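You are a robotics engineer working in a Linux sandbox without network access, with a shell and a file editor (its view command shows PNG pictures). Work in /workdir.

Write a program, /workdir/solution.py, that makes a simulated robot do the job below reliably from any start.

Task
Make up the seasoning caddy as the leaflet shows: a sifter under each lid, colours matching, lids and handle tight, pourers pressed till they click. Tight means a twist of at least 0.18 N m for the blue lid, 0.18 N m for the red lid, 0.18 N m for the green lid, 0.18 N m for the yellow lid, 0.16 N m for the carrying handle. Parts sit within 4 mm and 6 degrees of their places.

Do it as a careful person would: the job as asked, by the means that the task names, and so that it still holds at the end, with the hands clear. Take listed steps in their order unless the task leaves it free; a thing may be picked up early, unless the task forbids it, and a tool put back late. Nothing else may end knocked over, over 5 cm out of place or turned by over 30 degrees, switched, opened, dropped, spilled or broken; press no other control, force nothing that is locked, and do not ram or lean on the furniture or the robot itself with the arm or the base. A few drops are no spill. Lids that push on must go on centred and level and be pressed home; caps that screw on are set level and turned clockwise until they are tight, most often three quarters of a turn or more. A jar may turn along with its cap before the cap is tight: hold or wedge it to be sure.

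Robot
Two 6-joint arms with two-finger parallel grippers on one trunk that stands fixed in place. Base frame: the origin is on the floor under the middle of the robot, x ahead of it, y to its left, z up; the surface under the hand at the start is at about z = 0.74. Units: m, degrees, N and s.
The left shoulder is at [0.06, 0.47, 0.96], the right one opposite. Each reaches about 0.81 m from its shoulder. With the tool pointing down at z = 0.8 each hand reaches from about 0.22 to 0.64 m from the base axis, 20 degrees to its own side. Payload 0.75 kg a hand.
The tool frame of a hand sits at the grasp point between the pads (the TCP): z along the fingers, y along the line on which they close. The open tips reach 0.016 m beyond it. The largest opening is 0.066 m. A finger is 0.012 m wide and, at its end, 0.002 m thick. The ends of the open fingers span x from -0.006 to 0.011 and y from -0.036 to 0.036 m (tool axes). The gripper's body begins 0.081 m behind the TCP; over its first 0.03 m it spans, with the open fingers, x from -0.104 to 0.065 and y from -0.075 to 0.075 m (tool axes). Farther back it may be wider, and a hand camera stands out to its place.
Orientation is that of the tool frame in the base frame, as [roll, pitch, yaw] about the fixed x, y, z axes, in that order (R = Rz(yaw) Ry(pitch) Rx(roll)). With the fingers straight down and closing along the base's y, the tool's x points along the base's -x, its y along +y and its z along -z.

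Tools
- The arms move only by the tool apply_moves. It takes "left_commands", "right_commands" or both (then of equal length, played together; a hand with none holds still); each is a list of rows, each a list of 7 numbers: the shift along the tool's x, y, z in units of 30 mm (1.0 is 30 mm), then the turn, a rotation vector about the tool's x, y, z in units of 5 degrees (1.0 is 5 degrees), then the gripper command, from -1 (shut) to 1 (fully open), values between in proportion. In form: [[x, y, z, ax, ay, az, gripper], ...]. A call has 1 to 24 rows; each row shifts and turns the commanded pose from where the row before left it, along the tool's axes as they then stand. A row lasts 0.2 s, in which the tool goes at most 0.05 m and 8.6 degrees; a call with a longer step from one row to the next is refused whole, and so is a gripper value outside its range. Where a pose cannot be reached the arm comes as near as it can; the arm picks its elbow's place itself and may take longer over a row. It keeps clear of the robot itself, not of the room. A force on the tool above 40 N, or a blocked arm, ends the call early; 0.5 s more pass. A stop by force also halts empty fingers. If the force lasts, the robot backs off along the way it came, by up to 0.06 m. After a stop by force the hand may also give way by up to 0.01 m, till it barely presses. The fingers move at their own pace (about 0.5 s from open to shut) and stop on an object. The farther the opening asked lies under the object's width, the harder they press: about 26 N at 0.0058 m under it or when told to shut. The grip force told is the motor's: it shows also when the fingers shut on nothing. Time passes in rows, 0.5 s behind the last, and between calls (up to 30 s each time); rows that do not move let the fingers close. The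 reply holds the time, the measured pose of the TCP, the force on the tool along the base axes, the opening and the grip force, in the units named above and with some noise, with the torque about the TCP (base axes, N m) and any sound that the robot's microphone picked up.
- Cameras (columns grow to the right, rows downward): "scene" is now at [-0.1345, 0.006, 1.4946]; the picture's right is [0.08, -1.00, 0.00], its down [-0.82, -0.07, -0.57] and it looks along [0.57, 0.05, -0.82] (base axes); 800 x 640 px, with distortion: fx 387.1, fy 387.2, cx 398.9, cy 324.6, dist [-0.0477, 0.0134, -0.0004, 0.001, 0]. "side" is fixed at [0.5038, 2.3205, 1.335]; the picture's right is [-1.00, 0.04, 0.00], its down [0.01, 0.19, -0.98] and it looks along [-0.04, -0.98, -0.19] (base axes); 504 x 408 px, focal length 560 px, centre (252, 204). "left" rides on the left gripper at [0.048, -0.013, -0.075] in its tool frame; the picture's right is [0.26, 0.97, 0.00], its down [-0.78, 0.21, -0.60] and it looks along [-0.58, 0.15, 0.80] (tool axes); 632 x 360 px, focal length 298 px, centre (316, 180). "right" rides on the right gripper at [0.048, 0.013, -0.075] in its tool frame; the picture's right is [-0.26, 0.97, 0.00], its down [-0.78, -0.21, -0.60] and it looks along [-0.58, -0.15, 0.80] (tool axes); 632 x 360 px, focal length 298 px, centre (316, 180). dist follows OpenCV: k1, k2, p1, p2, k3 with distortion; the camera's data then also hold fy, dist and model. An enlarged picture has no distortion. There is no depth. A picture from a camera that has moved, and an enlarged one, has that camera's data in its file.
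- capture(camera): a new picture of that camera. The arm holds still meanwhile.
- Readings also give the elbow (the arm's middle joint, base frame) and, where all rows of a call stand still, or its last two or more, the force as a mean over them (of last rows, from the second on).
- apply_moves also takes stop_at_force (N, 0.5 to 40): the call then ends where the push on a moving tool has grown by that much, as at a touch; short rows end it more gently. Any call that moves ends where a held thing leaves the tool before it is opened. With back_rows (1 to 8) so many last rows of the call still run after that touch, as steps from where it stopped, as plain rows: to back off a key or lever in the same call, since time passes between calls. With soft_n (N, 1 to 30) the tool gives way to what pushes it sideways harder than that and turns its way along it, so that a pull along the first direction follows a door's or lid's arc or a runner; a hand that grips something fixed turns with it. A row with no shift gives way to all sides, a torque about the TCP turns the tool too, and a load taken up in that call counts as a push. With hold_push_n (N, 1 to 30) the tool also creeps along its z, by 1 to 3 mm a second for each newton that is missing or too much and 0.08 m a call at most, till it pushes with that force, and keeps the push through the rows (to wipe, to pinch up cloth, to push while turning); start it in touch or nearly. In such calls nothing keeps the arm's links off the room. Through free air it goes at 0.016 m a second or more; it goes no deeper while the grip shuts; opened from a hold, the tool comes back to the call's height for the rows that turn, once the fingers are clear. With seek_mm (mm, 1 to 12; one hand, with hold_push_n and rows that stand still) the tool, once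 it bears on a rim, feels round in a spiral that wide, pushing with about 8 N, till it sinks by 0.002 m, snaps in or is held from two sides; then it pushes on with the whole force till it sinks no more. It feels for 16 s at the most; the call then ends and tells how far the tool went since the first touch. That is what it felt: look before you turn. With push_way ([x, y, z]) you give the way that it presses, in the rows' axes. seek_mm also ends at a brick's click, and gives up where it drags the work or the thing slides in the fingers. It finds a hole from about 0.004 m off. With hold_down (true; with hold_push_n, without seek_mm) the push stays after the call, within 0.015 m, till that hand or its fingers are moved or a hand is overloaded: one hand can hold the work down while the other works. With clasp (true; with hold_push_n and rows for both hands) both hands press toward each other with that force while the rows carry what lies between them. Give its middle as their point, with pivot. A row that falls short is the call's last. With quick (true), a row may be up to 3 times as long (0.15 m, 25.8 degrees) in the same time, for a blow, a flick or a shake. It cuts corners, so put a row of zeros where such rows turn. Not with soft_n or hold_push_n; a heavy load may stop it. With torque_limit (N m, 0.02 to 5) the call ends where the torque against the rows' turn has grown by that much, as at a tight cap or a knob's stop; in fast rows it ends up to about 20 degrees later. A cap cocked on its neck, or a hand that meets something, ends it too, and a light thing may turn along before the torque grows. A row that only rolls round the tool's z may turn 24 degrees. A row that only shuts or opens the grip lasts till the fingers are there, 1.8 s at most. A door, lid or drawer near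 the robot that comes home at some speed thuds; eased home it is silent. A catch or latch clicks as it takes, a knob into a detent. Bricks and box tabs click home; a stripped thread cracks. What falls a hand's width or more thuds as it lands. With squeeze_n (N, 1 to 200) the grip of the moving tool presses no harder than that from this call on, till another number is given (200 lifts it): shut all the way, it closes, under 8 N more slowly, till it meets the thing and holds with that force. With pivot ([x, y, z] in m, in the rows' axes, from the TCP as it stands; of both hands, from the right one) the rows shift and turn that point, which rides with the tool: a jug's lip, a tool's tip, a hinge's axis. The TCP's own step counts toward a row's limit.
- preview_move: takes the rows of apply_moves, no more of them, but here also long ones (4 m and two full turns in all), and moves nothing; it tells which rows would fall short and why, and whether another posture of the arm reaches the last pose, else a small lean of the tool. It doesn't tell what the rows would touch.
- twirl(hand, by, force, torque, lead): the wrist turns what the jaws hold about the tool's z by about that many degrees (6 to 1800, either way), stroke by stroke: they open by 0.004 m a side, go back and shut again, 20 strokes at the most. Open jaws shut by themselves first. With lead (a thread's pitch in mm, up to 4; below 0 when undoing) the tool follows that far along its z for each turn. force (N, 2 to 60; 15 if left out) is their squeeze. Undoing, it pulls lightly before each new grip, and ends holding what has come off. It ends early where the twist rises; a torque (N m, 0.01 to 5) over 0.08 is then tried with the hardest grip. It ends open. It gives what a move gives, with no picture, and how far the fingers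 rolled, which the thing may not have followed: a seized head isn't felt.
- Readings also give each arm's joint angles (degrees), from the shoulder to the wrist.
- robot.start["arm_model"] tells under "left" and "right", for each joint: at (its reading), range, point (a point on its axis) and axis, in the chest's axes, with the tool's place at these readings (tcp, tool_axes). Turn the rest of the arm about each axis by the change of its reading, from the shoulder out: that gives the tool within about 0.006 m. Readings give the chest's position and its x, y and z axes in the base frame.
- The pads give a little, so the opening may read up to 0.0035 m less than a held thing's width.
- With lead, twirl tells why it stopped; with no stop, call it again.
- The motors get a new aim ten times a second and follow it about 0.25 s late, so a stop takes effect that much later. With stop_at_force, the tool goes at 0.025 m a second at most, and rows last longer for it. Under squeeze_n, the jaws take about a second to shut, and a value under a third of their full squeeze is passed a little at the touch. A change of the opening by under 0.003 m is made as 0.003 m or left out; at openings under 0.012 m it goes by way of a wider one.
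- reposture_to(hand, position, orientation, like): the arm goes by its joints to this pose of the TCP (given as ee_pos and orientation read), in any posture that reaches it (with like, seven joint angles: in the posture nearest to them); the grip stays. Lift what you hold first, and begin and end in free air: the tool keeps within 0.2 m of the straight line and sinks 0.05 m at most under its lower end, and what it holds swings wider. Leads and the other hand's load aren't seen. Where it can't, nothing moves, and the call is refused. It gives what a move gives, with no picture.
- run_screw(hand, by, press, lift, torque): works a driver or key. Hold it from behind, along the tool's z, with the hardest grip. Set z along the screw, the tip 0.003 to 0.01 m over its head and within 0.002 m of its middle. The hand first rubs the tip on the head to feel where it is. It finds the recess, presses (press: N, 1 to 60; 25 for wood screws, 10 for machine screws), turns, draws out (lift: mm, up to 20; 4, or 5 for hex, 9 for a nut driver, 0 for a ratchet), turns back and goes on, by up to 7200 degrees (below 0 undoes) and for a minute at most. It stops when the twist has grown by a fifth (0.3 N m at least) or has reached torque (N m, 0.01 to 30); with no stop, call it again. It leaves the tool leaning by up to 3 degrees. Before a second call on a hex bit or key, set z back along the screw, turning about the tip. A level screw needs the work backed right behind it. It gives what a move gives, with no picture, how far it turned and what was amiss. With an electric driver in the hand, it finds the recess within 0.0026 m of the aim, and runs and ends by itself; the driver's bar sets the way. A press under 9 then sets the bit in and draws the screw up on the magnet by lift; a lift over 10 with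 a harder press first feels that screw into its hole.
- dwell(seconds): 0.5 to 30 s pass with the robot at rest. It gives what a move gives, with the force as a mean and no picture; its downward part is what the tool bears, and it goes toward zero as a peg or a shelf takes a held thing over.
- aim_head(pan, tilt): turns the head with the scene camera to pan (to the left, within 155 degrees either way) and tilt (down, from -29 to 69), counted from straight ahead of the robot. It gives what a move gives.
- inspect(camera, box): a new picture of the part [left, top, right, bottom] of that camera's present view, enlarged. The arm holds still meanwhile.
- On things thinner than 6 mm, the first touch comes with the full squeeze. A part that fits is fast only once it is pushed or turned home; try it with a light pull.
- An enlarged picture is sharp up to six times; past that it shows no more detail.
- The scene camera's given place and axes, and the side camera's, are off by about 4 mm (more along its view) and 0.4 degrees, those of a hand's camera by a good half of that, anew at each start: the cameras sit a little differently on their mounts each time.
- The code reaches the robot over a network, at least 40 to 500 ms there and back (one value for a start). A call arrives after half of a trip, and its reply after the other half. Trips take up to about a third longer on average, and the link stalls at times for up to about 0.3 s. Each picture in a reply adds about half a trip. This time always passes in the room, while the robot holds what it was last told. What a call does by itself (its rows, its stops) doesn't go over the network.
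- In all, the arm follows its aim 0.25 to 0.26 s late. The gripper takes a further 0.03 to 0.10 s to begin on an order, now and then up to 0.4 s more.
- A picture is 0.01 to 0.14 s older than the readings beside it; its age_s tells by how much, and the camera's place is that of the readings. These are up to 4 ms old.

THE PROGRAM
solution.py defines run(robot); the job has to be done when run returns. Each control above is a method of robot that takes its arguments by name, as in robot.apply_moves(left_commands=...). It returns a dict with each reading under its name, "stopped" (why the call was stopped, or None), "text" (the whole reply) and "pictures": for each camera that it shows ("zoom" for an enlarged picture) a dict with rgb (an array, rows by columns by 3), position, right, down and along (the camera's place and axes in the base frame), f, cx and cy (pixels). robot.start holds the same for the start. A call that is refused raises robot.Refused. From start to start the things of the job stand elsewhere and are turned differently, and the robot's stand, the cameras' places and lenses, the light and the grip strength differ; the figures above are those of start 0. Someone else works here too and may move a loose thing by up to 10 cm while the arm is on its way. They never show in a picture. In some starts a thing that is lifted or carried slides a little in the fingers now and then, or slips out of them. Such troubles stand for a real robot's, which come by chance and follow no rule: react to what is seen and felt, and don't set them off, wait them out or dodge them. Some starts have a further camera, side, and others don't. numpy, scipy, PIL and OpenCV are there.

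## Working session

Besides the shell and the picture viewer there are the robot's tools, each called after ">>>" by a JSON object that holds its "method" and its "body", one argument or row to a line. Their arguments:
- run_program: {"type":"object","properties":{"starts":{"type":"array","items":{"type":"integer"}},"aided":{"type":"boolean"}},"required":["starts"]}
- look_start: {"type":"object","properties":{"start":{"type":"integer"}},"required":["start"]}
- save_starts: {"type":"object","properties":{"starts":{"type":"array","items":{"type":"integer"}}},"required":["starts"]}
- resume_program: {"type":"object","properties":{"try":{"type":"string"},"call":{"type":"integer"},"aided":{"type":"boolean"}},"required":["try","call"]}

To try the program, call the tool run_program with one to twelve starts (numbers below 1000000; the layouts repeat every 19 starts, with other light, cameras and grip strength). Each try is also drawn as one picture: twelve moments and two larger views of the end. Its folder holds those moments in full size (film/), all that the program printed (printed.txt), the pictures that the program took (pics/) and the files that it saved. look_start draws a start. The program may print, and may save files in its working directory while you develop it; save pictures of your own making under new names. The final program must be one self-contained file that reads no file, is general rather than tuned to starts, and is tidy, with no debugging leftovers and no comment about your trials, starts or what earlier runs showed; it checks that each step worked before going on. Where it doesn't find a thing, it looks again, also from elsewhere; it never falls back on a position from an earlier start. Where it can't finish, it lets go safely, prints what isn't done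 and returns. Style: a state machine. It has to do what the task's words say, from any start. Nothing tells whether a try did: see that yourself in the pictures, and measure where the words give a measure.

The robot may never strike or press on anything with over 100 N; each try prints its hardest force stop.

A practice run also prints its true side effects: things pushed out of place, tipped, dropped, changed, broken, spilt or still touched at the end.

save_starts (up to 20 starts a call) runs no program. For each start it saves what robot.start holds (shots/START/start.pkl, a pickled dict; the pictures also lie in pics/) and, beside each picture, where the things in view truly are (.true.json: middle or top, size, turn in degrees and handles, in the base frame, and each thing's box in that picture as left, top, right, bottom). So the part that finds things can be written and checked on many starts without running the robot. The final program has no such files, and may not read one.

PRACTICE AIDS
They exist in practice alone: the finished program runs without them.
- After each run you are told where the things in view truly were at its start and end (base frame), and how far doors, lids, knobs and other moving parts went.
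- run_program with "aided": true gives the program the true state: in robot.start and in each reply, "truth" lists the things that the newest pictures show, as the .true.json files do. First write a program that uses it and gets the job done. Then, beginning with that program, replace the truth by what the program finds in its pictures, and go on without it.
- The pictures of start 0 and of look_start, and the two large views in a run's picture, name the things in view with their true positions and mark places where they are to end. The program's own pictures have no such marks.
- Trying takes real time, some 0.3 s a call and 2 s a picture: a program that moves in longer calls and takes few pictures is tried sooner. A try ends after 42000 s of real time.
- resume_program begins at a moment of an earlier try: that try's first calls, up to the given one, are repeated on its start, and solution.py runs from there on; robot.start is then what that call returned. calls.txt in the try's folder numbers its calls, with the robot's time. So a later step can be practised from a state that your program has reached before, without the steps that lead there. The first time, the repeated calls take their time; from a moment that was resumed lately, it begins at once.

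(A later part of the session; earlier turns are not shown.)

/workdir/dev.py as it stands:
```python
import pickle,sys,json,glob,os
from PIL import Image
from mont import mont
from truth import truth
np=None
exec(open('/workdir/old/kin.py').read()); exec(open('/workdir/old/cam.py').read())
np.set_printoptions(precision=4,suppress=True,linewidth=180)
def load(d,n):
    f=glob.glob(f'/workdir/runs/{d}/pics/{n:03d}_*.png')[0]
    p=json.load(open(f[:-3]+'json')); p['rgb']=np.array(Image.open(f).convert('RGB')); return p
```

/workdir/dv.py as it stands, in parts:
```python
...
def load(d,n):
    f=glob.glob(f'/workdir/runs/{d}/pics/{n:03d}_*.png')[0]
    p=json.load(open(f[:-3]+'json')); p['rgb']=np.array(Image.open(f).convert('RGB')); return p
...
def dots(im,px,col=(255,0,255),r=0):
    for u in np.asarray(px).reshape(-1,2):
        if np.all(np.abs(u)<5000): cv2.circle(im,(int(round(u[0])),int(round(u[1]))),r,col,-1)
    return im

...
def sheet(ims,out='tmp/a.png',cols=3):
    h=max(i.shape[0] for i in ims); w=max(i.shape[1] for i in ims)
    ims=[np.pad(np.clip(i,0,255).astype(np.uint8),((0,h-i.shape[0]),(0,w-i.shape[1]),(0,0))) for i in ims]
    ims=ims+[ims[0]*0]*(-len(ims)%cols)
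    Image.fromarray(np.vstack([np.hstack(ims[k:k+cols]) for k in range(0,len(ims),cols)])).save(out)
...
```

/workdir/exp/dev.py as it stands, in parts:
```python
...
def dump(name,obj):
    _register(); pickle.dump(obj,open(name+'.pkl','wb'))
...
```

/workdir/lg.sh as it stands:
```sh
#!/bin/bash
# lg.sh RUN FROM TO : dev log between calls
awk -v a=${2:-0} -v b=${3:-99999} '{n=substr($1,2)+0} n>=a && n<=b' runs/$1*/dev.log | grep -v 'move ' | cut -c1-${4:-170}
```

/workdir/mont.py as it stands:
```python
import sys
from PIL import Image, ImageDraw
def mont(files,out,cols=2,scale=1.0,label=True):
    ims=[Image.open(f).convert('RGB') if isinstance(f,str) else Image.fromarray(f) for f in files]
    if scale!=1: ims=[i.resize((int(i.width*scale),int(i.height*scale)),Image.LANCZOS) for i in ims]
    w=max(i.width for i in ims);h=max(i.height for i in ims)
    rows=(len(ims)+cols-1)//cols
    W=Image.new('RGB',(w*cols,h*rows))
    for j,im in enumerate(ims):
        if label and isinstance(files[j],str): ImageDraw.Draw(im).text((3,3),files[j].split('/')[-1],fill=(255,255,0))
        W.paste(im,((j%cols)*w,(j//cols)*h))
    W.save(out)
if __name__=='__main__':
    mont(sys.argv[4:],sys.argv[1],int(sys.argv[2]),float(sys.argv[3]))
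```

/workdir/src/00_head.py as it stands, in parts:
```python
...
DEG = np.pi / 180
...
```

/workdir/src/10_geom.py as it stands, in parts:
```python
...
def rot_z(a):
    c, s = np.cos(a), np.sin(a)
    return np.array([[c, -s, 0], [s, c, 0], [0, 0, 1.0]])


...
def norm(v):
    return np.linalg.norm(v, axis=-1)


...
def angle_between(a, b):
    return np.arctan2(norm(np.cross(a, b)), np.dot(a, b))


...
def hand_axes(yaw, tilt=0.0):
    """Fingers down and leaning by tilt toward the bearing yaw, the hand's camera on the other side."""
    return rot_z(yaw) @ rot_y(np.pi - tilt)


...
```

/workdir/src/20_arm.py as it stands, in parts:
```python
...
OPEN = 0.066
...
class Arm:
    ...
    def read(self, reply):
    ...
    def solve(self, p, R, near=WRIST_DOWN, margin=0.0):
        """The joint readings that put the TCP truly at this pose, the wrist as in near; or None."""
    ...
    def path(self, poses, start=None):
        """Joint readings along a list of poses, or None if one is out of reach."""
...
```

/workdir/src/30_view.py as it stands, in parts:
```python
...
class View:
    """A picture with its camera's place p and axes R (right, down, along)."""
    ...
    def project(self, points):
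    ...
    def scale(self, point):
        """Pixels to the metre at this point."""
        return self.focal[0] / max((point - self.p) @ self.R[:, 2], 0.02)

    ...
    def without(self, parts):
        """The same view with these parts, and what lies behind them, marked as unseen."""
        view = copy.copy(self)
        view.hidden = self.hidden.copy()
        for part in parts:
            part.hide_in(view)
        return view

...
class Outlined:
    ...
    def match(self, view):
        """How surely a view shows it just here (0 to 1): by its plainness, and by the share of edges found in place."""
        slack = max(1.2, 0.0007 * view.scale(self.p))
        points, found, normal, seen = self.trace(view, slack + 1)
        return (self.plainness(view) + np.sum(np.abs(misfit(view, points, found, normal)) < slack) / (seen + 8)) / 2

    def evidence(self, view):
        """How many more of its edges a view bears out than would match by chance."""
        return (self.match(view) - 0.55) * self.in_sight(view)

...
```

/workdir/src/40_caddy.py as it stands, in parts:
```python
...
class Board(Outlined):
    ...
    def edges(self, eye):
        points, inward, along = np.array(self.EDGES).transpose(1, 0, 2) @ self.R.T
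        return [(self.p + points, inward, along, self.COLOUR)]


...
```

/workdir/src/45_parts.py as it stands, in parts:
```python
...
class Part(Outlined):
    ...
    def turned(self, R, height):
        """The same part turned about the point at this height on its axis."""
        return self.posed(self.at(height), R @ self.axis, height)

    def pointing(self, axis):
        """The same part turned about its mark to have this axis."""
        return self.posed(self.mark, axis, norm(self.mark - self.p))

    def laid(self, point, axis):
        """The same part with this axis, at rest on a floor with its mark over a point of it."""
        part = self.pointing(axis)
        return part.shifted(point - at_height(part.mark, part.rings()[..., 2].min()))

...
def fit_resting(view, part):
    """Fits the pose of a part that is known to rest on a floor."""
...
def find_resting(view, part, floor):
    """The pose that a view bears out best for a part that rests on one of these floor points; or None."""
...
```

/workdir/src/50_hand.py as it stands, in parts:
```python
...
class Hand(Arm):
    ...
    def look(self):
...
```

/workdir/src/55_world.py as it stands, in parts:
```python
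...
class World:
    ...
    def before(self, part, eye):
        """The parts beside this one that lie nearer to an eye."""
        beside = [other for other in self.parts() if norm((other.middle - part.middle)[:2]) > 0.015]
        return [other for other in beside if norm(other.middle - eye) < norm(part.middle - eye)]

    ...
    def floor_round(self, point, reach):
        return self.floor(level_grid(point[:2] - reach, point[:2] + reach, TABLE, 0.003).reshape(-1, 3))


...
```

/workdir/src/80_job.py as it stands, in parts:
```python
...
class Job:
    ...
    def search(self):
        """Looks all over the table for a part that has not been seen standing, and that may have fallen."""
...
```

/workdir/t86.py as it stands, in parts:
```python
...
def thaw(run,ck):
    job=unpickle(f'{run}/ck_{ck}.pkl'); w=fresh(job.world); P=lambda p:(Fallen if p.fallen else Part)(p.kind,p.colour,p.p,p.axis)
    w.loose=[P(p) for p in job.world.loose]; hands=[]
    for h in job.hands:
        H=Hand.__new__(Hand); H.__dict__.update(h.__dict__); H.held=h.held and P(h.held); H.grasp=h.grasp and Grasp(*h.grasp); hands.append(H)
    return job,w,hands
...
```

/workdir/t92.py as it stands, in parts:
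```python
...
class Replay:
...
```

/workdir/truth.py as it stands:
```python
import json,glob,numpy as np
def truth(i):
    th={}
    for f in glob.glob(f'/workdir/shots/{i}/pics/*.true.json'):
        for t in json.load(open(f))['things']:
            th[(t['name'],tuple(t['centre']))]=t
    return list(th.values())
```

```bash
cd /workdir && cat dv.py | head -60; cat src/30_view* | sed -n 60,231p
```

```text
import pickle,sys,json,glob,os,time
from PIL import Image
from mont import mont
from truth import truth
for _f in sorted(glob.glob('/workdir/src/*.py')): exec(compile(open(_f).read(),_f,'exec'))
np.set_printoptions(precision=4,suppress=True,linewidth=180)
def load(d,n):
    f=glob.glob(f'/workdir/runs/{d}/pics/{n:03d}_*.png')[0]
    p=json.load(open(f[:-3]+'json')); p['rgb']=np.array(Image.open(f).convert('RGB')); return p
class Fake:
    def __init__(s,start): s.start=start
def start(i): return pickle.load(open(f'/workdir/shots/{i}/start.pkl','rb'))
def dots(im,px,col=(255,0,255),r=0):
    for u in np.asarray(px).reshape(-1,2):
        if np.all(np.abs(u)<5000): cv2.circle(im,(int(round(u[0])),int(round(u[1]))),r,col,-1)
    return im

import types
def unpickle(path):
    m=types.ModuleType('<run_path>'); g=dict(globals())
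    for f in ('exp/dev.py',): exec(open('/workdir/'+f).read(),g)
    m.__dict__.update(g); sys.modules['<run_path>']=m
    return pickle.load(open(glob.glob('/workdir/runs/'+path)[0],'rb'))
def sheet(ims,out='tmp/a.png',cols=3):
    h=max(i.shape[0] for i in ims); w=max(i.shape[1] for i in ims)
    ims=[np.pad(np.clip(i,0,255).astype(np.uint8),((0,h-i.shape[0]),(0,w-i.shape[1]),(0,0))) for i in ims]
    ims=ims+[ims[0]*0]*(-len(ims)%cols)
    Image.fromarray(np.vstack([np.hstack(ims[k:k+cols]) for k in range(0,len(ims),cols)])).save(out)
def img(v,k=1): return np.ascontiguousarray(np.clip(v.rgb*k,0,255).astype(np.uint8))
def plane(v,o,u,w,ur,wr,mm=4,k=1,grid=10):
    """resample view on the plane o+a*u+b*w (mm ranges), with a grid"""
    a=np.arange(ur[0],ur[1],1/mm); b=np.arange(wr[1],wr[0],-1/mm)
    P=o+(a[None,:,None]*u+b[:,None,None]*w)*1e-3
    im=np.ascontiguousarray(np.clip(sample(v.rgb,v.project(P))*k,0,255).astype(np.uint8))
    for x in range(-300,300,grid):
        for y in range(-300,300,grid):
            c=(int(round((x-ur[0])*mm)),int(round((wr[1]-y)*mm))); cv2.circle(im,c,2 if x==0 or y==0 else 1,(255,0,255) if (x%50 and y%50) else (0,255,255),-1)
    return im
def overlay(v,part,half=None,size=360,reach=3):
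    c=v.project(part.at(part.height/2)); half=half or int(v.scale(part.p)*max(.045,part.height*.62)); k=size/(2*half)
    M=np.array([[k,0,size/2-k*c[0]],[0,k,size/2-k*c[1]]]); im=cv2.warpAffine(img(v),M,(size,size),flags=cv2.INTER_CUBIC)
    T=lambda px: px*k+M[:,2]
    for g in part.edges(v.p): dots(im,T(v.project(g[0])),(0,255,255),1)
    dots(im,T(part.trace(v,reach)[1]),(255,0,255),1)
    return im
def survey(i): return pickle.load(open(glob.glob(f'/workdir/runs/02[67]_start{19+i}/log.pkl')[0],'rb'))
def views_of(i,true=False):
    """survey views of layout i, corrected on the caddy"""
    L=survey(i); pic=L['scene']
    v=View(pic,gain=ROOM_GREY/np.median(pic['rgb'].reshape(-1,3),0))
    cad=search_caddy(v,np.array([.47,.07]),0.25,np.arange(0,360,3)*DEG); gain=BAMBOO/cad.colour(v)
    z=View(L['middle'],gain=gain); cad,sh=fit_board(z,cad,(0.008,0.006,0.004,0.002))
    if true:
        t=[t for t in L['truth'] if 'caddy' in t['name']][0]; z0=z; c2=Caddy(*t['centre'][:2],cad.yaw)
        z2,e,sh2=register(z.moved(np.r_[0,0,0,c2.p-cad.p],cad.p),c2); cad=c2
    else: z2,e,sh2=register(z,cad)
    out={}
    for k in ('scene','left','middle','right'):
        out[k]=w=View(L[k],gain=gain); w.p=z2.p; w.R=z2.R
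    return out,cad,L['truth'],sh2


def sample(image, pixels):
    """The image's values at these pixels, interpolated."""
    pixels = np.asarray(pixels, np.float32)
    shape = pixels.shape[:-1]
    count = int(np.prod(shape))
    flat = np.zeros((-(-max(count, 1) // 1024) * 1024, 2), np.float32)
    flat[:count] = pixels.reshape(-1, 2)
    out = cv2.remap(image, flat.reshape(-1, 1024, 2), None, cv2.INTER_LINEAR, borderMode=cv2.BORDER_REPLICATE)
    return out.reshape(len(flat), -1)[:count].reshape(shape + image.shape[2:])


def blur(image, sigma):
    return cv2.GaussianBlur(image, (0, 0), sigma)


def chroma(rgb):
    """Colour apart from brightness: red against green, and yellow against blue."""
    r, g, b = np.moveaxis(np.asarray(rgb, np.float32), -1, 0)
    total = r + g + b + 30
    return np.stack([(r - g) / total, (0.5 * (r + g) - b) / total], -1)


def level_grid(low, high, z, cell):
    """Points of a level rectangle, x down its rows and y along them."""
    x, y = np.meshgrid(np.arange(low[0], high[0], cell), np.arange(low[1], high[1], cell), indexing="ij")
    return np.stack([x, y, np.full_like(x, z)], -1)


def edge_normals(view, points, inward, along):
    """Unit steps in the picture across edges that run along `along`, to the side of inward."""
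    start = view.project(points)
    normal = unit(view.project(points + 1e-4 * along) - start)[:, ::-1] * [1, -1]
    return normal * np.where(np.sum((view.project(points + 1e-4 * inward) - start) * normal, 1) < 0, -1, 1)[:, None]


def trace(view, points, inward, along, reach, colour):
    """Looks for an edge across each point, within reach pixels.

    The edges run along `along`, and inward points to the side that has this colour.
    Returns the pixels found, the edges' normals, which points found an edge and which were in sight.
    """
    start, normal = view.project(points), edge_normals(view, points, inward, along)
    tangent = normal[:, ::-1] * [1, -1]
    steps = np.arange(-np.ceil(reach) - 3, np.ceil(reach) + 3.01, 0.5)
    grid = start[:, None] + normal[:, None] * steps[:, None]
    colours = sum(sample(view.rgb, grid + k * tangent[:, None]) for k in (-1.5, -0.5, 0.5, 1.5)) / 4
    colours = cv2.GaussianBlur(colours, (7, 1), 1.2, sigmaY=0.01)
    slope = norm(colours[:, 6:-4] - colours[:, 4:-6])
    steps = steps[5:-5]
    score = slope * np.exp(-0.5 * (steps / reach) ** 2) * outline_rating(colour, colours[:, 10:], colours[:, :-10])
    score[:, [0, -1]] = 0
    score[:, 1:-1] *= (slope[:, 1:-1] >= slope[:, 2:]) & (slope[:, 1:-1] >= slope[:, :-2])
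    rows, best = np.arange(len(points)), np.clip(score.argmax(1), 1, len(steps) - 2)
    a, b, c = (slope[rows, best + k] for k in (-1, 0, 1))
    shift = np.clip(0.25 * (a - c) / np.minimum(a - 2 * b + c, -1e-6), -0.25, 0.25)
    found = start + normal * (steps[best] + shift)[:, None]
    seen = view.shows(start) & view.shows(found + 2 * normal) & view.shows(found - 2 * normal)
    return found, normal, seen & (score[rows, best] > 2.5), seen


def misfit(view, points, found, normal):
    """How many pixels each point lies off the edge that was found for it."""
    return np.sum((view.project(points) - found) * normal, 1)


# ---------------------------------------------------------------- colours and outlines

# Each paint with the faintest tint and the leeway in hue, in degrees, that are taken for it.
Paint = namedtuple("Paint", "rgb faintest leeway")
PAINT = {"blue": Paint((55, 95, 170), 0.06, 26), "red": Paint((180, 55, 50), 0.08, 15),
         "green": Paint((70, 135, 75), 0.04, 40), "yellow": Paint((210, 175, 55), 0.09, 13),
         "orange": Paint((200, 110, 45), 0.11, 13), "wood": Paint((160, 125, 75), 0.06, 13)}
BAMBOO = np.array([165.0, 143.0, 111.0])
ROOM_GREY = np.array([112.0, 115.0, 118.0])
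# The contrast that is put down for an edge out of sight.
UNSEEN = 0.25


def likeness(rgb, colour):
    """How much these pixels look like a colour, from 0 to 1."""
    tint, light = chroma(rgb), np.mean(rgb, -1)
    if colour != "bamboo" and colour not in PAINT:
        grey = np.clip((0.1 - norm(tint)) / 0.04, 0, 1)
        return np.float32(grey * np.clip((95 - light) / 30, 0, 1) if colour == "black" else grey)
    own = chroma(BAMBOO if colour == "bamboo" else PAINT[colour].rgb)
    along, across = tint @ unit(own), tint @ unit(own[::-1] * [1, -1])
    if colour == "bamboo":
        # In the shade the wood's tint grows stronger.
        off = along - norm(own)
        return np.float32(np.exp(-0.5 * np.hypot(off / np.where(off > 0, 0.06, 0.04), across / 0.035) ** 3))
    strength = np.clip(along / PAINT[colour].faintest - 1, 0, 1)
    return np.float32(strength * np.exp(-0.5 * (np.arctan2(across, along) / (PAINT[colour].leeway * DEG)) ** 4))


def outline_rating(colour, inner, outer):
    """How well the colours on both sides of an edge suit the outline of a piece of this colour."""
    own = likeness(inner, colour)
    if colour in PAINT:
        return own * (1.15 - likeness(outer, colour))
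    if colour == "white":
        return own * (np.min(inner, -1) > np.min(outer, -1))
    if colour == "black":
        return own * (np.mean(inner, -1) < np.mean(outer, -1))
    if colour == "steel":
        return 0.6 + 0.4 * own
    if colour == "cream":
        yellower = np.clip((chroma(inner) - chroma(outer))[..., 1] / 0.02, 0, 1)
        return own * (yellower + (np.mean(inner, -1) > np.mean(outer, -1))) / 2
    return own


class Outlined:
    """A thing that is made out by its edges.

    Its edges(eye) lists what an eye sees of them, as (points, way into the piece, way along the edge, colour).
    """

    def trace(self, view, reach):
        """Its edge points that a view shows, with the pixels and normals found, and how many were in sight."""
        results, seen = [(np.zeros((0, 3)), np.zeros((0, 2)), np.zeros((0, 2)))], 0
        for points, inward, along, colour in self.edges(view.p):
            found, normal, good, in_sight = trace(view, points, inward, along, reach, colour)
            results.append((points[good], found[good], normal[good]))
            seen += in_sight.sum()
        return (*(np.concatenate(column) for column in zip(*results)), seen)

    def in_sight(self, view):
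        """How many of its edge points lie where a view could show them."""
        return sum(view.shows(view.project(group[0])).sum() for group in self.edges(view.p))

    def plainness(self, view):
        """How plainly a view shows its outline just where it is (0 to 1)."""
        return self.contrast(view, np.zeros((1, 3)), min(0.0015, 2.5 / view.scale(self.p)))[0]

    def clarity(self, view):
        """Like plainness, but for just those of its edges that are in sight."""
        count = sum(len(group[0]) for group in self.edges(view.p))
        return UNSEEN + (self.plainness(view) - UNSEEN) * count / (self.in_sight(view) + 8)

    def match(self, view):
        """How surely a view shows it just here (0 to 1): by its plainness, and by the share of edges found in place."""
        slack = max(1.2, 0.0007 * view.scale(self.p))
        points, found, normal, seen = self.trace(view, slack + 1)
        return (self.plainness(view) + np.sum(np.abs(misfit(view, points, found, normal)) < slack) / (seen + 8)) / 2

    def evidence(self, view):
        """How many more of its edges a view bears out than would match by chance."""
        return (self.match(view) - 0.55) * self.in_sight(view)

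    def contrast(self, view, shifts, width, stride=1):
        """How plainly a view shows its outline, this wide, with the thing moved by each of these shifts (0 to 1)."""
        total, count = np.zeros(len(shifts)), 0
        for *group, colour in self.edges(view.p):
            points, inward, along = (column[::stride] for column in group)
            pixels = view.project(points + shifts[:, None])
            across = max(1.5, width * view.scale(points[0])) * edge_normals(view, points, inward, along)
            inner, outer = (sample(view.rgb, pixels + way * across) for way in (1, -1))
            plain = np.minimum(norm(inner - outer) / 35, 1) * np.minimum(outline_rating(colour, inner, outer), 1)
            total += np.where(view.shows(pixels), plain, UNSEEN).sum(1)
            count += len(points)
        return total / max(count, 1)


def search(view, poses, reach, step, stride=1):
    """The best match in a view among these poses of a thing, each shifted on the level within reach."""
    reach = np.broadcast_to(reach, 2)
    shifts = level_grid(-reach, reach + 1e-6, 0, step).reshape(-1, 3)
    scores = np.array([pose.contrast(view, shifts, 0.8 * step, stride) for pose in poses])
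    k, j = np.unravel_index(scores.argmax(), scores.shape)
    return poses[k].shifted(shifts[j])
```

```bash
cd /workdir && cat > t100.py <<'E'
# collect near looks at fallen parts from the drop test -> tmp/fallen.pkl
from dv import *
import re
from t86 import thaw
from t92 import Replay
out=[]
for d in sorted(glob.glob('runs/062_*')):
    run=os.path.basename(d); i=int(run.split('start')[1]); lines=open(d+'/dev.log').read().split('\n'); ck=None; laid=None
    for k,l in enumerate(lines):
        m=re.match(r'\[(\d+) ',l)
        if not m: continue
        n=int(m[1])
        if 'checkpoint' in l: ck=n; state=l.split()[3]
        if 'set down' in l: laid=(n,l)
        if 'refind' in l and state in('relay','fetch'):
            name=re.search(r'refind (.*?) (\[|NONE)',l)[1]; kind=name.split()[-1]
            if kind in('pourer','handle'): continue
            job,w,hands=thaw(run,ck)
            f=glob.glob(f'{d}/pics/{n:03d}_*.png')
            if not f: print('nopic',run,n); continue
            side=f[0].split('_')[-1][:-4]; H=[h for h in hands if h.name==side][0]
            cands=[p for p in w.loose if str(p)==name]
            t=re.search(r'tilt (\S+)/(\d+)',l)
            if not cands or not(any(p.fallen for p in cands) or t and int(t[2])>10): continue
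            r=Replay(run,i); r.q=[n]; H.robot=r; H.width=OPEN; H.q=H.solve(np.array([.42,-.2*H.side,.86]),hand_axes(0))
            v=H.look()
            part=min(cands,key=lambda p:norm(v.project(p.mark)-[316,150])); w.loose.remove(part)
            v.rgb=None; v.hidden=np.packbits(v.hidden>0)
            out.append(dict(run=run,n=n,line=l,view=v.__dict__,gain=H.gain,part=(part.kind,part.colour,part.p,part.axis,part.fallen),ck=ck,laid=laid if laid and n-laid[0]<30 and name in laid[1] else None,tilt=t and float(t[1])))
print(len(out)); pickle.dump(out,open('tmp/fallen.pkl','wb'))
E
python3 t100.py 2>&1 | tail -5; sed -n 1,58p src/30_view*
```

```text
Traceback (most recent call last):
  File "/workdir/t100.py", line 21, in <module>
    side=f[0].split('_')[-1][:-4]; H=[h for h in hands if h.name==side][0]
                                     ~~~~~~~~~~~~~~~~~~~~~~~~~~~~~~~~~~^^^
IndexError: list index out of range
# ---------------------------------------------------------------- pictures

class View:
    """A picture with its camera's place p and axes R (right, down, along)."""

    def __init__(self, picture, pose=None, gain=(1, 1, 1)):
        self.raw = np.asarray(picture["rgb"])
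        self.rgb = self.raw.astype(np.float32) * np.float32(gain)
        self.size = np.array(self.raw.shape[1::-1])
        self.focal = np.array([picture["f"], picture.get("fy", picture["f"])], float)
        self.centre = np.array([picture["cx"], picture["cy"]], float) - 0.5
        self.dist = picture.get("dist")
        u, _, vt = np.linalg.svd(np.array([picture["right"], picture["down"], picture["along"]], float).T)
        self.p, self.R = pose or (np.array(picture["position"], float), u @ vt)
        self.hidden = np.zeros(self.raw.shape[:2], np.float32)

    def moved(self, x, about):
        """The same picture, its camera turned by x[:3] about a point and shifted by x[3:]."""
        view, turn = copy.copy(self), rot(x[:3])
        view.p, view.R = about + turn @ (self.p - about) + x[3:], turn @ self.R
        return view

    def project(self, points):
        d = (np.asarray(points, float) - self.p) @ self.R
        n = d[..., :2] / np.maximum(d[..., 2:], 1e-3)
        if self.dist is not None:
            k1, k2, p1, p2, k3 = self.dist
            x, y = n[..., 0], n[..., 1]
            r2 = np.minimum(x * x + y * y, 4.0)
            g = 1 + r2 * (k1 + r2 * (k2 + r2 * k3))
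            n = np.stack([x * g + 2 * p1 * x * y + p2 * (r2 + 2 * x * x),
                          y * g + 2 * p2 * x * y + p1 * (r2 + 2 * y * y)], -1)
        return n * self.focal + self.centre

    def scale(self, point):
        """Pixels to the metre at this point."""
        return self.focal[0] / max((point - self.p) @ self.R[:, 2], 0.02)

    def shows(self, pixels):
        inside = np.all((pixels > 2) & (pixels < self.size - 3), -1)
        return inside & (sample(self.hidden, pixels) < 0.01)

    def without(self, parts):
        """The same view with these parts, and what lies behind them, marked as unseen."""
        view = copy.copy(self)
        view.hidden = self.hidden.copy()
        for part in parts:
            part.hide_in(view)
        return view

    def hide(self, points, grow):
        """Marks what lies behind the convex hull of these points, grown by some pixels, as unseen."""
        points = points[(points - self.p) @ self.R[:, 2] > 0.01]
        if len(points) < 3:
            return
        pixels = np.clip(self.project(points), -5000, 5000).astype(np.int32)
        hull = cv2.convexHull(pixels)
        cv2.fillConvexPoly(self.hidden, hull, 1.0)
```

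```bash
cd /workdir && head -30 runs/062_start10/calls.txt | cut -c1-100; ls runs/062_start10/pics | grep png | sort -n | head -20 | tr '\n' ' '; grep -c -E 'capture|inspect' runs/062_start10/calls.txt; ls runs/062_start10/pics | grep -c png
```

```text
1 5.4 s apply_moves
2 6.3 s reposture_to
3 11.7 s apply_moves
4 13.1 s apply_moves
5 14.0 s reposture_to
6 15.2 s aim_head
7 15.3 s capture
8 15.8 s inspect
9 16.1 s inspect
10 16.4 s inspect
11 17.0 s inspect
12 17.1 s inspect
13 17.3 s inspect
14 37.1 s apply_moves
15 37.2 s capture
16 40.0 s apply_moves
17 40.1 s capture
18 42.5 s apply_moves
19 42.6 s capture
20 46.2 s apply_moves
21 46.3 s capture
22 49.6 s apply_moves
23 49.7 s capture
24 55.3 s apply_moves
25 56.3 s apply_moves
26 56.5 s capture
27 62.1 s apply_moves
28 67.5 s apply_moves
29 69.5 s apply_moves
30 69.6 s capture
000_left.png 000_right.png 000_scene.png 000_side.png 009_scene.png 010_zoom.png 011_zoom.png 012_zoom.png 013_zoom.png 014_zoom.png 015_zoom.png 018_left.png 020_left.png 023_left.png 025_left.png 028_left.png 032_left.png 038_left.png 040_left.png 047_right.png 649
653
```

```bash
cd /workdir && cat >> dv.py <<'E'
@functools.cache
def pic_of(run):
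    """call number -> picture number"""
    calls=[int(l.split()[0]) for l in open(f'/workdir/runs/{run}/calls.txt') if 'capture' in l or 'inspect' in l]
    pics=sorted(int(os.path.basename(f).split('_')[0]) for f in glob.glob(f'/workdir/runs/{run}/pics/*.png'))
    return dict(zip(calls,[p for p in pics if p]))
E
sed -i 's|f=glob.glob(f.{d}/pics/{n:03d}_\*.png.)|pn=pic_of(run)[n]; f=glob.glob(f"{d}/pics/{pn:03d}_*.png")|; s|r.q=\[n\]|r.q=[pn]|' t100.py && python3 t100.py 2>&1 | tail -5
cat > t101.py <<'E'
from dv import *
from t86 import thaw
D=pickle.load(open('tmp/fallen.pkl','rb'))
def case(c):
    v=View.__new__(View); v.__dict__.update(c['view']); v.rgb=v.raw.astype(np.float32)*np.float32(c['gain']); v.hidden=np.unpackbits(v.hidden)[:v.raw.shape[0]*v.raw.shape[1]].reshape(v.raw.shape[:2]).astype(np.float32)
    k,col,p,a,f=c['part']; part=(Fallen if f else Part)(k,col,p,a); job,w,hands=thaw(c['run'],c['ck'])
    w.loose=[q for q in w.loose if norm(q.p-p)>1e-9]
    return w,v,part
tilt=lambda p:np.arccos(p.axis[2])/DEG
if __name__=='__main__':
  for j,c in enumerate(D):
    if c['part'][0] not in sys.argv[1:] or not c['part'][4]: continue
    w,v,part=case(c); v=v.without(w.before(part,v.p)); floor=w.floor_round(part.mark,.018)
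    turns=np.arange(-3,4)*10*DEG
    poses=[part] if part.upright else [part.turned(rot_z(t),norm(part.mark-part.p)) for t in turns]
    same=fit_resting(v,search(v,poses,.009,.0015)); flip=fit_resting(v,same.pointing(-same.axis)); other=find_resting(v,part,floor)
    s=lambda p:'None' if p is None else 't%3.0f d%3.0f m%.2f e%4.0f'%(tilt(p),angle_between(p.axis,part.axis)/DEG,p.match(v),p.evidence(v))
    print(j,c['run'][9:],c['n'],part.kind,'L' if c['laid'] else ' ','true',c['tilt'],'| was %3.0f |'%tilt(part),s(same),'|',s(flip),'|',s(other),flush=True)
E
python3 t101.py sifter
```

```text
178
5 1 511 sifter   true 180.0 | was 179 | t176 d  4 m0.94 e  49 | t  5 d174 m0.83 e  28 | t178 d  2 m0.93 e  47
6 1 544 sifter L true 180.0 | was 173 | t179 d  6 m0.95 e  49 | t  1 d172 m0.85 e  30 | t178 d  7 m0.94 e  49
8 1 582 sifter   true 180.0 | was 179 | t178 d  2 m0.93 e  48 | t  2 d178 m0.79 e  25 | t178 d  1 m0.92 e  48
9 1 605 sifter L true None | was  90 | t 90 d  0 m0.65 e  11 | t 86 d177 m0.50 e  -3 | t131 d 41 m0.64 e  12
11 1 629 sifter   true 180.0 | was 179 | t179 d  0 m0.87 e  43 | t  0 d179 m0.65 e  11 | t179 d  0 m0.87 e  43
12 1 654 sifter L true 0.0 | was   0 | t  0 d  0 m0.87 e  35 | t179 d179 m0.51 e  -5 | t  0 d  0 m0.87 e  35
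20 10 521 sifter   true 168.0 | was 167 | t169 d  2 m0.81 e  35 | t 10 d175 m0.71 e  17 | t166 d 20 m0.65 e  13
21 10 544 sifter L true None | was  15 | t 15 d  7 m0.34 e -22 | t165 d172 m0.35 e -26 | t105 d 98 m0.66 e  15
23 10 569 sifter   true 180.0 | was 178 | t179 d  0 m0.95 e  51 | t  1 d180 m0.84 e  29 | t176 d  5 m0.95 e  50
24 10 591 sifter L true 90.0 | was 150 | t137 d 22 m0.61 e   8 | t 55 d150 m0.25 e -32 | t 91 d115 m0.83 e  37
25 10 594 sifter L true None | was  91 | t 94 d 16 m0.58 e   1 | t 87 d161 m0.47 e  -4 | t125 d 34 m0.69 e  18
26 10 618 sifter   true 90.0 | was  17 | t 15 d  3 m0.32 e -25 | t168 d172 m0.34 e -27 | t 90 d 90 m0.87 e  16
27 10 621 sifter   true None | was  90 | t 90 d 14 m0.68 e   7 | t 91 d172 m0.45 e  -5 | t135 d 45 m0.65 e  14
28 10 645 sifter   true 90.0 | was  13 | t 10 d  4 m0.29 e -27 | t169 d176 m0.28 e -35 | t 89 d 90 m0.92 e  19
29 10 648 sifter   true 90.0 | was  89 | t 90 d  1 m0.67 e  13 | t 91 d179 m0.48 e  -4 | t117 d 29 m0.76 e  28
30 10 669 sifter   true 90.0 | was  12 | t 14 d  3 m0.31 e -26 | t170 d178 m0.29 e -35 | t 90 d 90 m0.88 e  17
31 10 672 sifter   true 90.0 | was  90 | t 92 d 16 m0.64 e   5 | t 87 d162 m0.41 e  -7 | t118 d 28 m0.70 e  21
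32 10 692 sifter   true 90.0 | was  11 | t  7 d  5 m0.38 e -18 | t174 d169 m0.38 e -23 | t125 d124 m0.76 e  28
33 10 694 sifter   true None | was 125 | t123 d 33 m0.63 e  11 | t 64 d148 m0.30 e -27 | t109 d 38 m0.65 e  14
34 10 719 sifter   true 90.0 | was  16 | t 12 d  4 m0.28 e -29 | t170 d174 m0.33 e -29 | t 90 d 90 m0.86 e  16
35 10 722 sifter   true 90.0 | was  90 | t 97 d 20 m0.57 e   1 | t 85 d161 m0.52 e  -2 | t 57 d147 m0.74 e  21
36 10 742 sifter   true 90.0 | was  14 | t 13 d  8 m0.32 e -25 | t168 d170 m0.29 e -35 | t 85 d 87 m0.84 e  15
37 10 745 sifter   true 90.0 | was  85 | t 92 d 12 m0.88 e  17 | t 84 d166 m0.68 e   4 | t113 d 29 m0.70 e  20
74 13 661 sifter   true 180.0 | was 178 | t177 d  2 m0.93 e  48 | t  4 d177 m0.80 e  26 | t178 d  2 m0.93 e  49
75 13 682 sifter L true 90.0 | was  35 | t 36 d 10 m0.42 e -14 | t143 d168 m0.15 e -54 | t 23 d 27 m0.74 e  20
76 13 684 sifter L true None | was  23 | t 19 d  4 m0.44 e -12 | t154 d176 m0.35 e -26 | t154 d144 m0.69 e  19
78 13 709 sifter   true 180.0 | was 179 | t179 d  0 m0.87 e  42 | t  1 d178 m0.62 e   7 | t179 d  0 m0.87 e  42
79 13 841 sifter   true None | was 151 | t145 d 13 m0.77 e  11 | t 36 d169 m0.31 e -12 | t169 d 20 m0.66 e  14
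110 16 907 sifter   true None | was 179 | t177 d  2 m0.83 e  35 | t  5 d176 m0.50 e  -5 | t177 d  2 m0.82 e  35
111 16 930 sifter L true None | was 179 | t180 d  1 m0.79 e  32 | t  3 d177 m0.59 e   4 | t179 d  1 m0.79 e  32
112 16 960 sifter L true None | was 179 | t179 d  0 m0.89 e  46 | t  1 d180 m0.66 e  11 | t179 d  1 m0.90 e  47
113 16 988 sifter L true None | was  64 | t 63 d 24 m0.40 e -16 | t114 d162 m0.35 e -27 | t 71 d 11 m0.59 e   4
114 16 1026 sifter   true None | was  67 | t 68 d  1 m0.46 e -10 | t105 d170 m0.45 e  -5 | t 95 d162 m0.66 e   6
115 16 1057 sifter   true None | was  54 | t 66 d 17 m0.39 e  -8 | t113 d160 m0.47 e  -4 | t109 d153 m0.64 e   3
116 16 1091 sifter   true None | was  67 | t 70 d  6 m0.54 e  -1 | t 98 d165 m0.54 e  -1 | t128 d113 m0.52 e  -5
117 16 1126 sifter   true None | was  65 | t 70 d  7 m0.51 e  -4 | t 97 d162 m0.64 e   4 | t105 d164 m0.58 e   3
118 16 1161 sifter   true None | was  67 | t 69 d 14 m0.50 e  -6 | t109 d163 m0.30 e -33 | t109 d105 m0.47 e  -4
153 6 709 sifter   true None | was 178 | t180 d  1 m0.97 e  52 | t  1 d180 m0.83 e  28 | t179 d  2 m0.97 e  52
154 6 731 sifter L true None | was  91 | t 78 d 13 m0.59 e   4 | t106 d157 m0.46 e -11 | t 53 d 40 m0.64 e   9
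155 6 756 sifter   true None | was 150 | t152 d  4 m0.74 e  10 | t 23 d173 m0.44 e  -6 | t174 d 24 m0.64 e  12
156 6 780 sifter   true None | was 150 | t152 d  3 m0.78 e  12 | t 32 d176 m0.41 e  -7 | t174 d 26 m0.63 e  10
157 6 804 sifter   true None | was 151 | t154 d  3 m0.73 e   9 | t 21 d172 m0.47 e  -4 | t177 d 27 m0.58 e   4
158 6 828 sifter   true None | was  54 | t 54 d 12 m0.36 e -20 | t113 d160 m0.46 e  -5 | t113 d148 m0.51 e  -2
159 6 853 sifter   true None | was 152 | t154 d  3 m0.75 e  10 | t 26 d177 m0.49 e  -3 | t 24 d169 m0.70 e   7
160 6 882 sifter   true None | was 150 | t153 d  3 m0.78 e  12 | t 28 d173 m0.36 e -10 | t174 d 25 m0.63 e  11
161 6 906 sifter   true None | was 150 | t152 d 11 m0.45 e -14 | t 30 d174 m0.44 e -11 | t 66 d139 m0.75 e  10
162 6 909 sifter   true None | was  66 | t 67 d 20 m0.57 e   2 | t123 d156 m0.52 e  -4 | t133 d160 m0.69 e  15
169 6 1103 sifter   true None | was 179 | t177 d  3 m0.92 e  47 | t  5 d175 m0.79 e  24 | t147 d 33 m0.89 e  44
170 6 1125 sifter L true None | was  91 | t 89 d  2 m0.55 e   1 | t 83 d173 m0.46 e  -5 | t122 d 31 m0.55 e   0
171 6 1151 sifter   true None | was 124 | t101 d 24 m0.45 e  -5 | t 79 d156 m0.04 e -26 | t 99 d 25 m0.50 e  -2
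172 6 1177 sifter   true None | was 150 | t152 d  3 m0.75 e  10 | t 28 d174 m0.45 e  -5 | t175 d 27 m0.65 e  13
173 6 1202 sifter   true None | was 125 | t100 d 25 m0.45 e  -5 | t 80 d155 m0.07 e -24 | t 79 d156 m0.70 e   7
174 6 1228 sifter   true None | was 150 | t153 d  3 m0.73 e   9 | t 22 d172 m0.42 e  -6 | t175 d 26 m0.64 e  12
```

```bash
cd /workdir && cat > t102.py <<'E'
from t101 import *
ims=[]
for j in map(int,sys.argv[1:]):
    w,v,part=case(D[j]); c=v.project(part.middle); half=int(v.scale(part.p)*.04); k=360/(2*half)
    M=np.array([[k,0,180-k*c[0]],[0,k,180-k*c[1]]]); im=cv2.warpAffine(img(v),M,(360,360),flags=cv2.INTER_CUBIC)
    for g in part.edges(v.p): dots(im,v.project(g[0])[::2]*k+M[:,2],(255,0,255),1)
    cv2.putText(im,str(j),(5,25),0,.8,(255,255,0),2); ims.append(im)
sheet(ims,cols=5)
E
python3 t102.py 9 25 27 29 37 76 113 116 154 170 155 161 79 172 173
```

```text
(no output)
```

View /workdir/tmp/a.png

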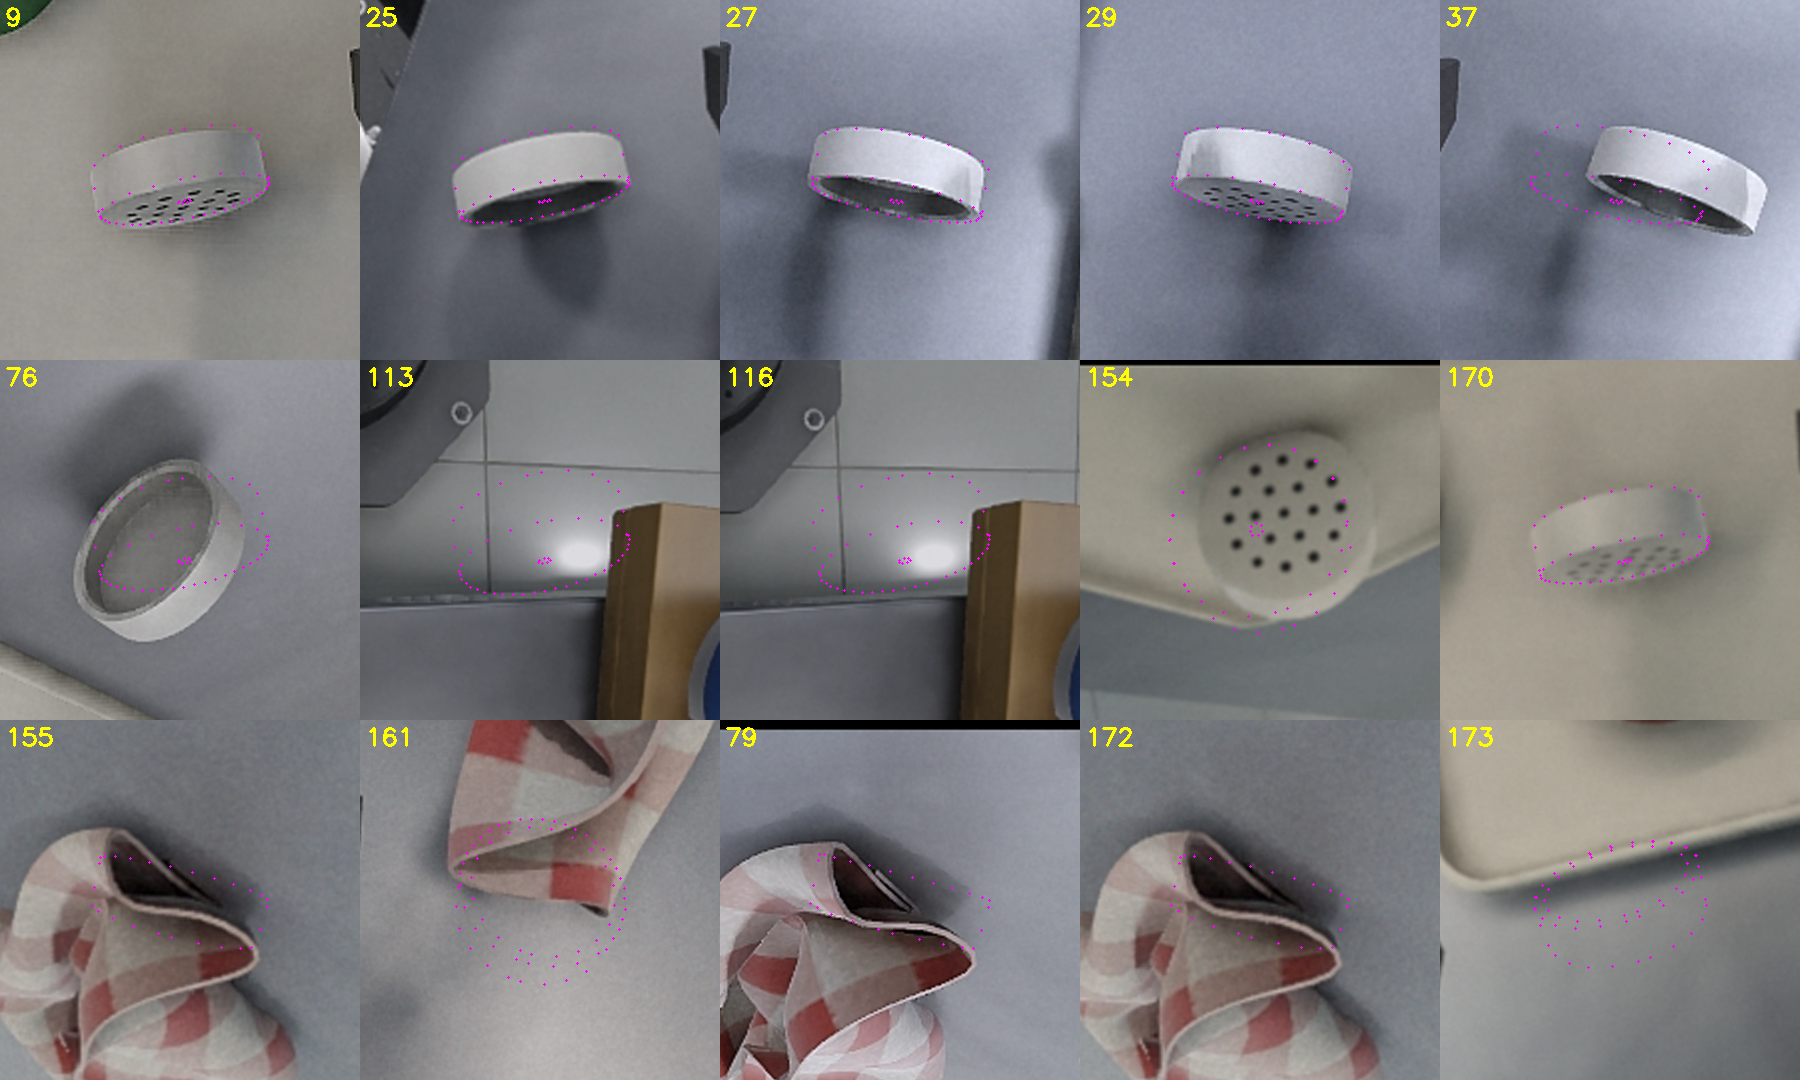

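```bash
cd /workdir && ./lg.sh 062_start2 735 800 150 | grep -v -E 'checkpoint|ease' | head -16; echo ...; ./lg.sh 062_start2 2225 2420 150 | grep -v -E 'checkpoint|ease|caddy' | head -30; echo ...;  ./lg.sh 062_start13 2335 2520 150 | grep -v -E 'checkpoint|ease|caddy' | head -24
```

```text
[737 1536s]   refind blue lid [ 1.07 -0.75 -0.15] turn 0 plain 0.71 TRUE-est [ 3.5 -2.4 -0.9] tilt 0/0
[743 1543s] DROP blue lid row 6 of 9 foot [ 455.42 -138.51  859.35]
[744 1546s] TEXT ['heard: thud']
[746 1546s] LANDED blue lid [0.48, -0.205, 0.761] 13
[746 1546s] TROUBLE place blue lid dropped on purpose
[757 1560s]   caddy scene True [-0. -0.  0.] [390.69  78.67 346.85]
[757 1560s]   found Part blue lid [ 480.06 -202.21  755.29] match 0.57 ev 2 TRUE-est [-0.1 -2.8  5.7] tilt 13/0
[760 1576s]   seated sifter l0 [ 0.06  0.24 -0.64] [-0.14 -0.  ] plain 0.95 TRUE-est [ 4.1 -4.   0.6] tilt 0/0
[760 1576s] RECHECKED sifter on the blue jar failures 1
[765 1584s]   caddy scene True [ 0.05 -0.27  0.  ] [390.69  78.67 346.85]
[768 1596s]   refind blue lid [ 2.44  3.19 -0.14] turn 0 plain 0.48 TRUE-est [-2.4 -5.9  5.9] tilt 13/0
[775 1609s]   load blue lid shift [-0.71 -1.04 -0.44] axis [ 0.41  0.06 -0.07] clar 0.44 w 46.8 ang 10 TRUE-est [-2.4 -9.   6.3] tilt 10/1 True
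[775 1609s]   caddy hand True [ 0.25 -1.14  0.03] [390.94  77.54 346.88]
[775 1609s]       stack moved [0. 0.] REL lid r -8.9 0.8
[777 1611s]   load blue lid shift [ 0.52 -0.1  -0.78] axis [-2.6  -0.58  0.5 ] clar 0.47 w 46.8 ang 10 TRUE-est [-2.4 -9.1  5.6] tilt 10/3 True
[777 1611s]       stack moved [0.2 0.4] REL lid r -8.6 0.9
...
[2227 6436s]   refind handle [-2.02  0.67  2.71] turn 0 plain 0.72 
[2234 6442s] DROP handle row 19 of 22 foot [420.61  78.23 862.65]
[2238 6450s] TROUBLE place handle dropped on purpose
[2252 6465s]   found Fallen handle [411.95 115.24 759.44] match 0.67 ev 21 
[2252 6465s] TROUBLE relay handle no hand can bring it
[2295 6686s] TROUBLE search handle it is nowhere to be seen
[2303 6688s]   found Fallen handle [412.08 115.72 758.89] match 0.65 ev 14 
[2303 6688s] TROUBLE relay handle no hand can bring it
[2330 6821s]   found Part handle [432.84 183.39 754.46] match 0.58 ev 4 
[2336 6843s]   refind handle NONE
[2336 6843s] TROUBLE relay handle the left camera does not see it where it was
[2372 6995s]   found Fallen handle [389.84 143.   756.87] match 0.64 ev 9 
[2378 7020s]   refind handle NONE
[2378 7020s] TROUBLE relay handle the left camera does not see it where it was
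...
[2338 6467s]   refind handle [ 0.56 -1.52 -0.32] turn 0 plain 0.82 
[2344 6474s] DROP handle row 13 of 16 foot [433.63  20.82 852.61]
[2345 6480s] TEXT ['heard: thud']
[2347 6481s] TROUBLE place handle dropped on purpose
[2361 6498s]   found Fallen handle [444.3    1.26 777.85] match 0.53 ev -4 
[2364 6542s]   refind handle [-1.72 12.11 -3.75] turn 8 plain 0.60 
[2364 6542s] TROUBLE relay handle no free way for the right hand
[2413 6742s] TROUBLE search handle it is nowhere to be seen
[2421 6744s]   found Fallen handle [444.     1.23 778.21] match 0.53 ev -4 
[2424 6793s]   refind handle NONE
[2424 6793s] TROUBLE relay handle the right camera does not see it where it was
[2456 6909s]   found Fallen handle [337.99 -16.11 758.73] match 0.61 ev 8 
[2462 6937s]   refind handle NONE
[2462 6937s] TROUBLE relay handle the right camera does not see it where it was
[2476 6959s]   found Fallen handle [443.98   1.23 778.24] match 0.52 ev -4 
[2479 7007s]   refind handle NONE
[2479 7007s] TROUBLE relay handle the right camera does not see it where it was
```

```bash
cd /workdir && ./lg.sh 062_start2 778 860 150 | grep -v -E 'checkpoint|ease|caddy|stack' | head -14; ls runs/062_start2/v_* | awk -F_ '$3>=775 && $3<=800' | tr '\n' ' '; python3 - <<'E'
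from dv import *
ims=[]
for f in ['runs/062_start2/v_0768_refind.jpg','runs/062_start2/v_0777_load.jpg','runs/062_start2/v_2252_found.jpg','runs/062_start2/v_2336_refind.jpg','runs/062_start13/v_2361_found.jpg','runs/062_start13/v_2364_refind.jpg']:
    im=np.array(Image.open(f).convert('RGB')); ims.append(cv2.resize(im,(632,int(632*im.shape[0]/im.shape[1]))))
sheet(ims)
E
```

```text
[784 1617s]   load blue lid shift [ 1.28 -0.02 -6.66] axis [ 0.32  0.37 -0.07] clar 0.50 w 45.6 ang 10 TRUE-est [-1.6 -7.   2.3] tilt 13/1 False
[787 1620s]   load blue lid shift [ 0.24 -0.1  -0.28] axis [-1.08  0.34  0.24] clar 0.50 w 45.6 ang 10 TRUE-est [-1.  -7.6  2.9] tilt 12/1 True
[789 1621s]   load blue lid shift [ 0.02  0.05 -0.08] axis [-0.19  0.24  0.05] clar 0.50 w 45.6 ang 10 TRUE-est [-1.3 -8.   2.7] tilt 13/1 True
[796 1627s]   load blue lid shift [ 0.44 -0.39  0.59] axis [ 0.42  0.37 -0.09] clar 0.41 w 45.6 ang 10 TRUE-est [-2.7 -9.   2.9] tilt 31/2 True
[800 1631s]   seated blue lid r10 None
[806 1649s]   seated blue lid l0 None
[808 1653s]   seated blue lid l30 None
[808 1653s] TROUBLE check blue lid it does not sit in its seat
[860 1776s] TROUBLE search blue lid it is nowhere to be seen
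runs/062_start2/v_0775_load.jpg runs/062_start2/v_0777_load.jpg runs/062_start2/v_0784_load.jpg runs/062_start2/v_0787_load.jpg runs/062_start2/v_0789_load.jpg runs/062_start2/v_0796_load.jpg runs/062_start2/v_0800_seated.jpg 
```

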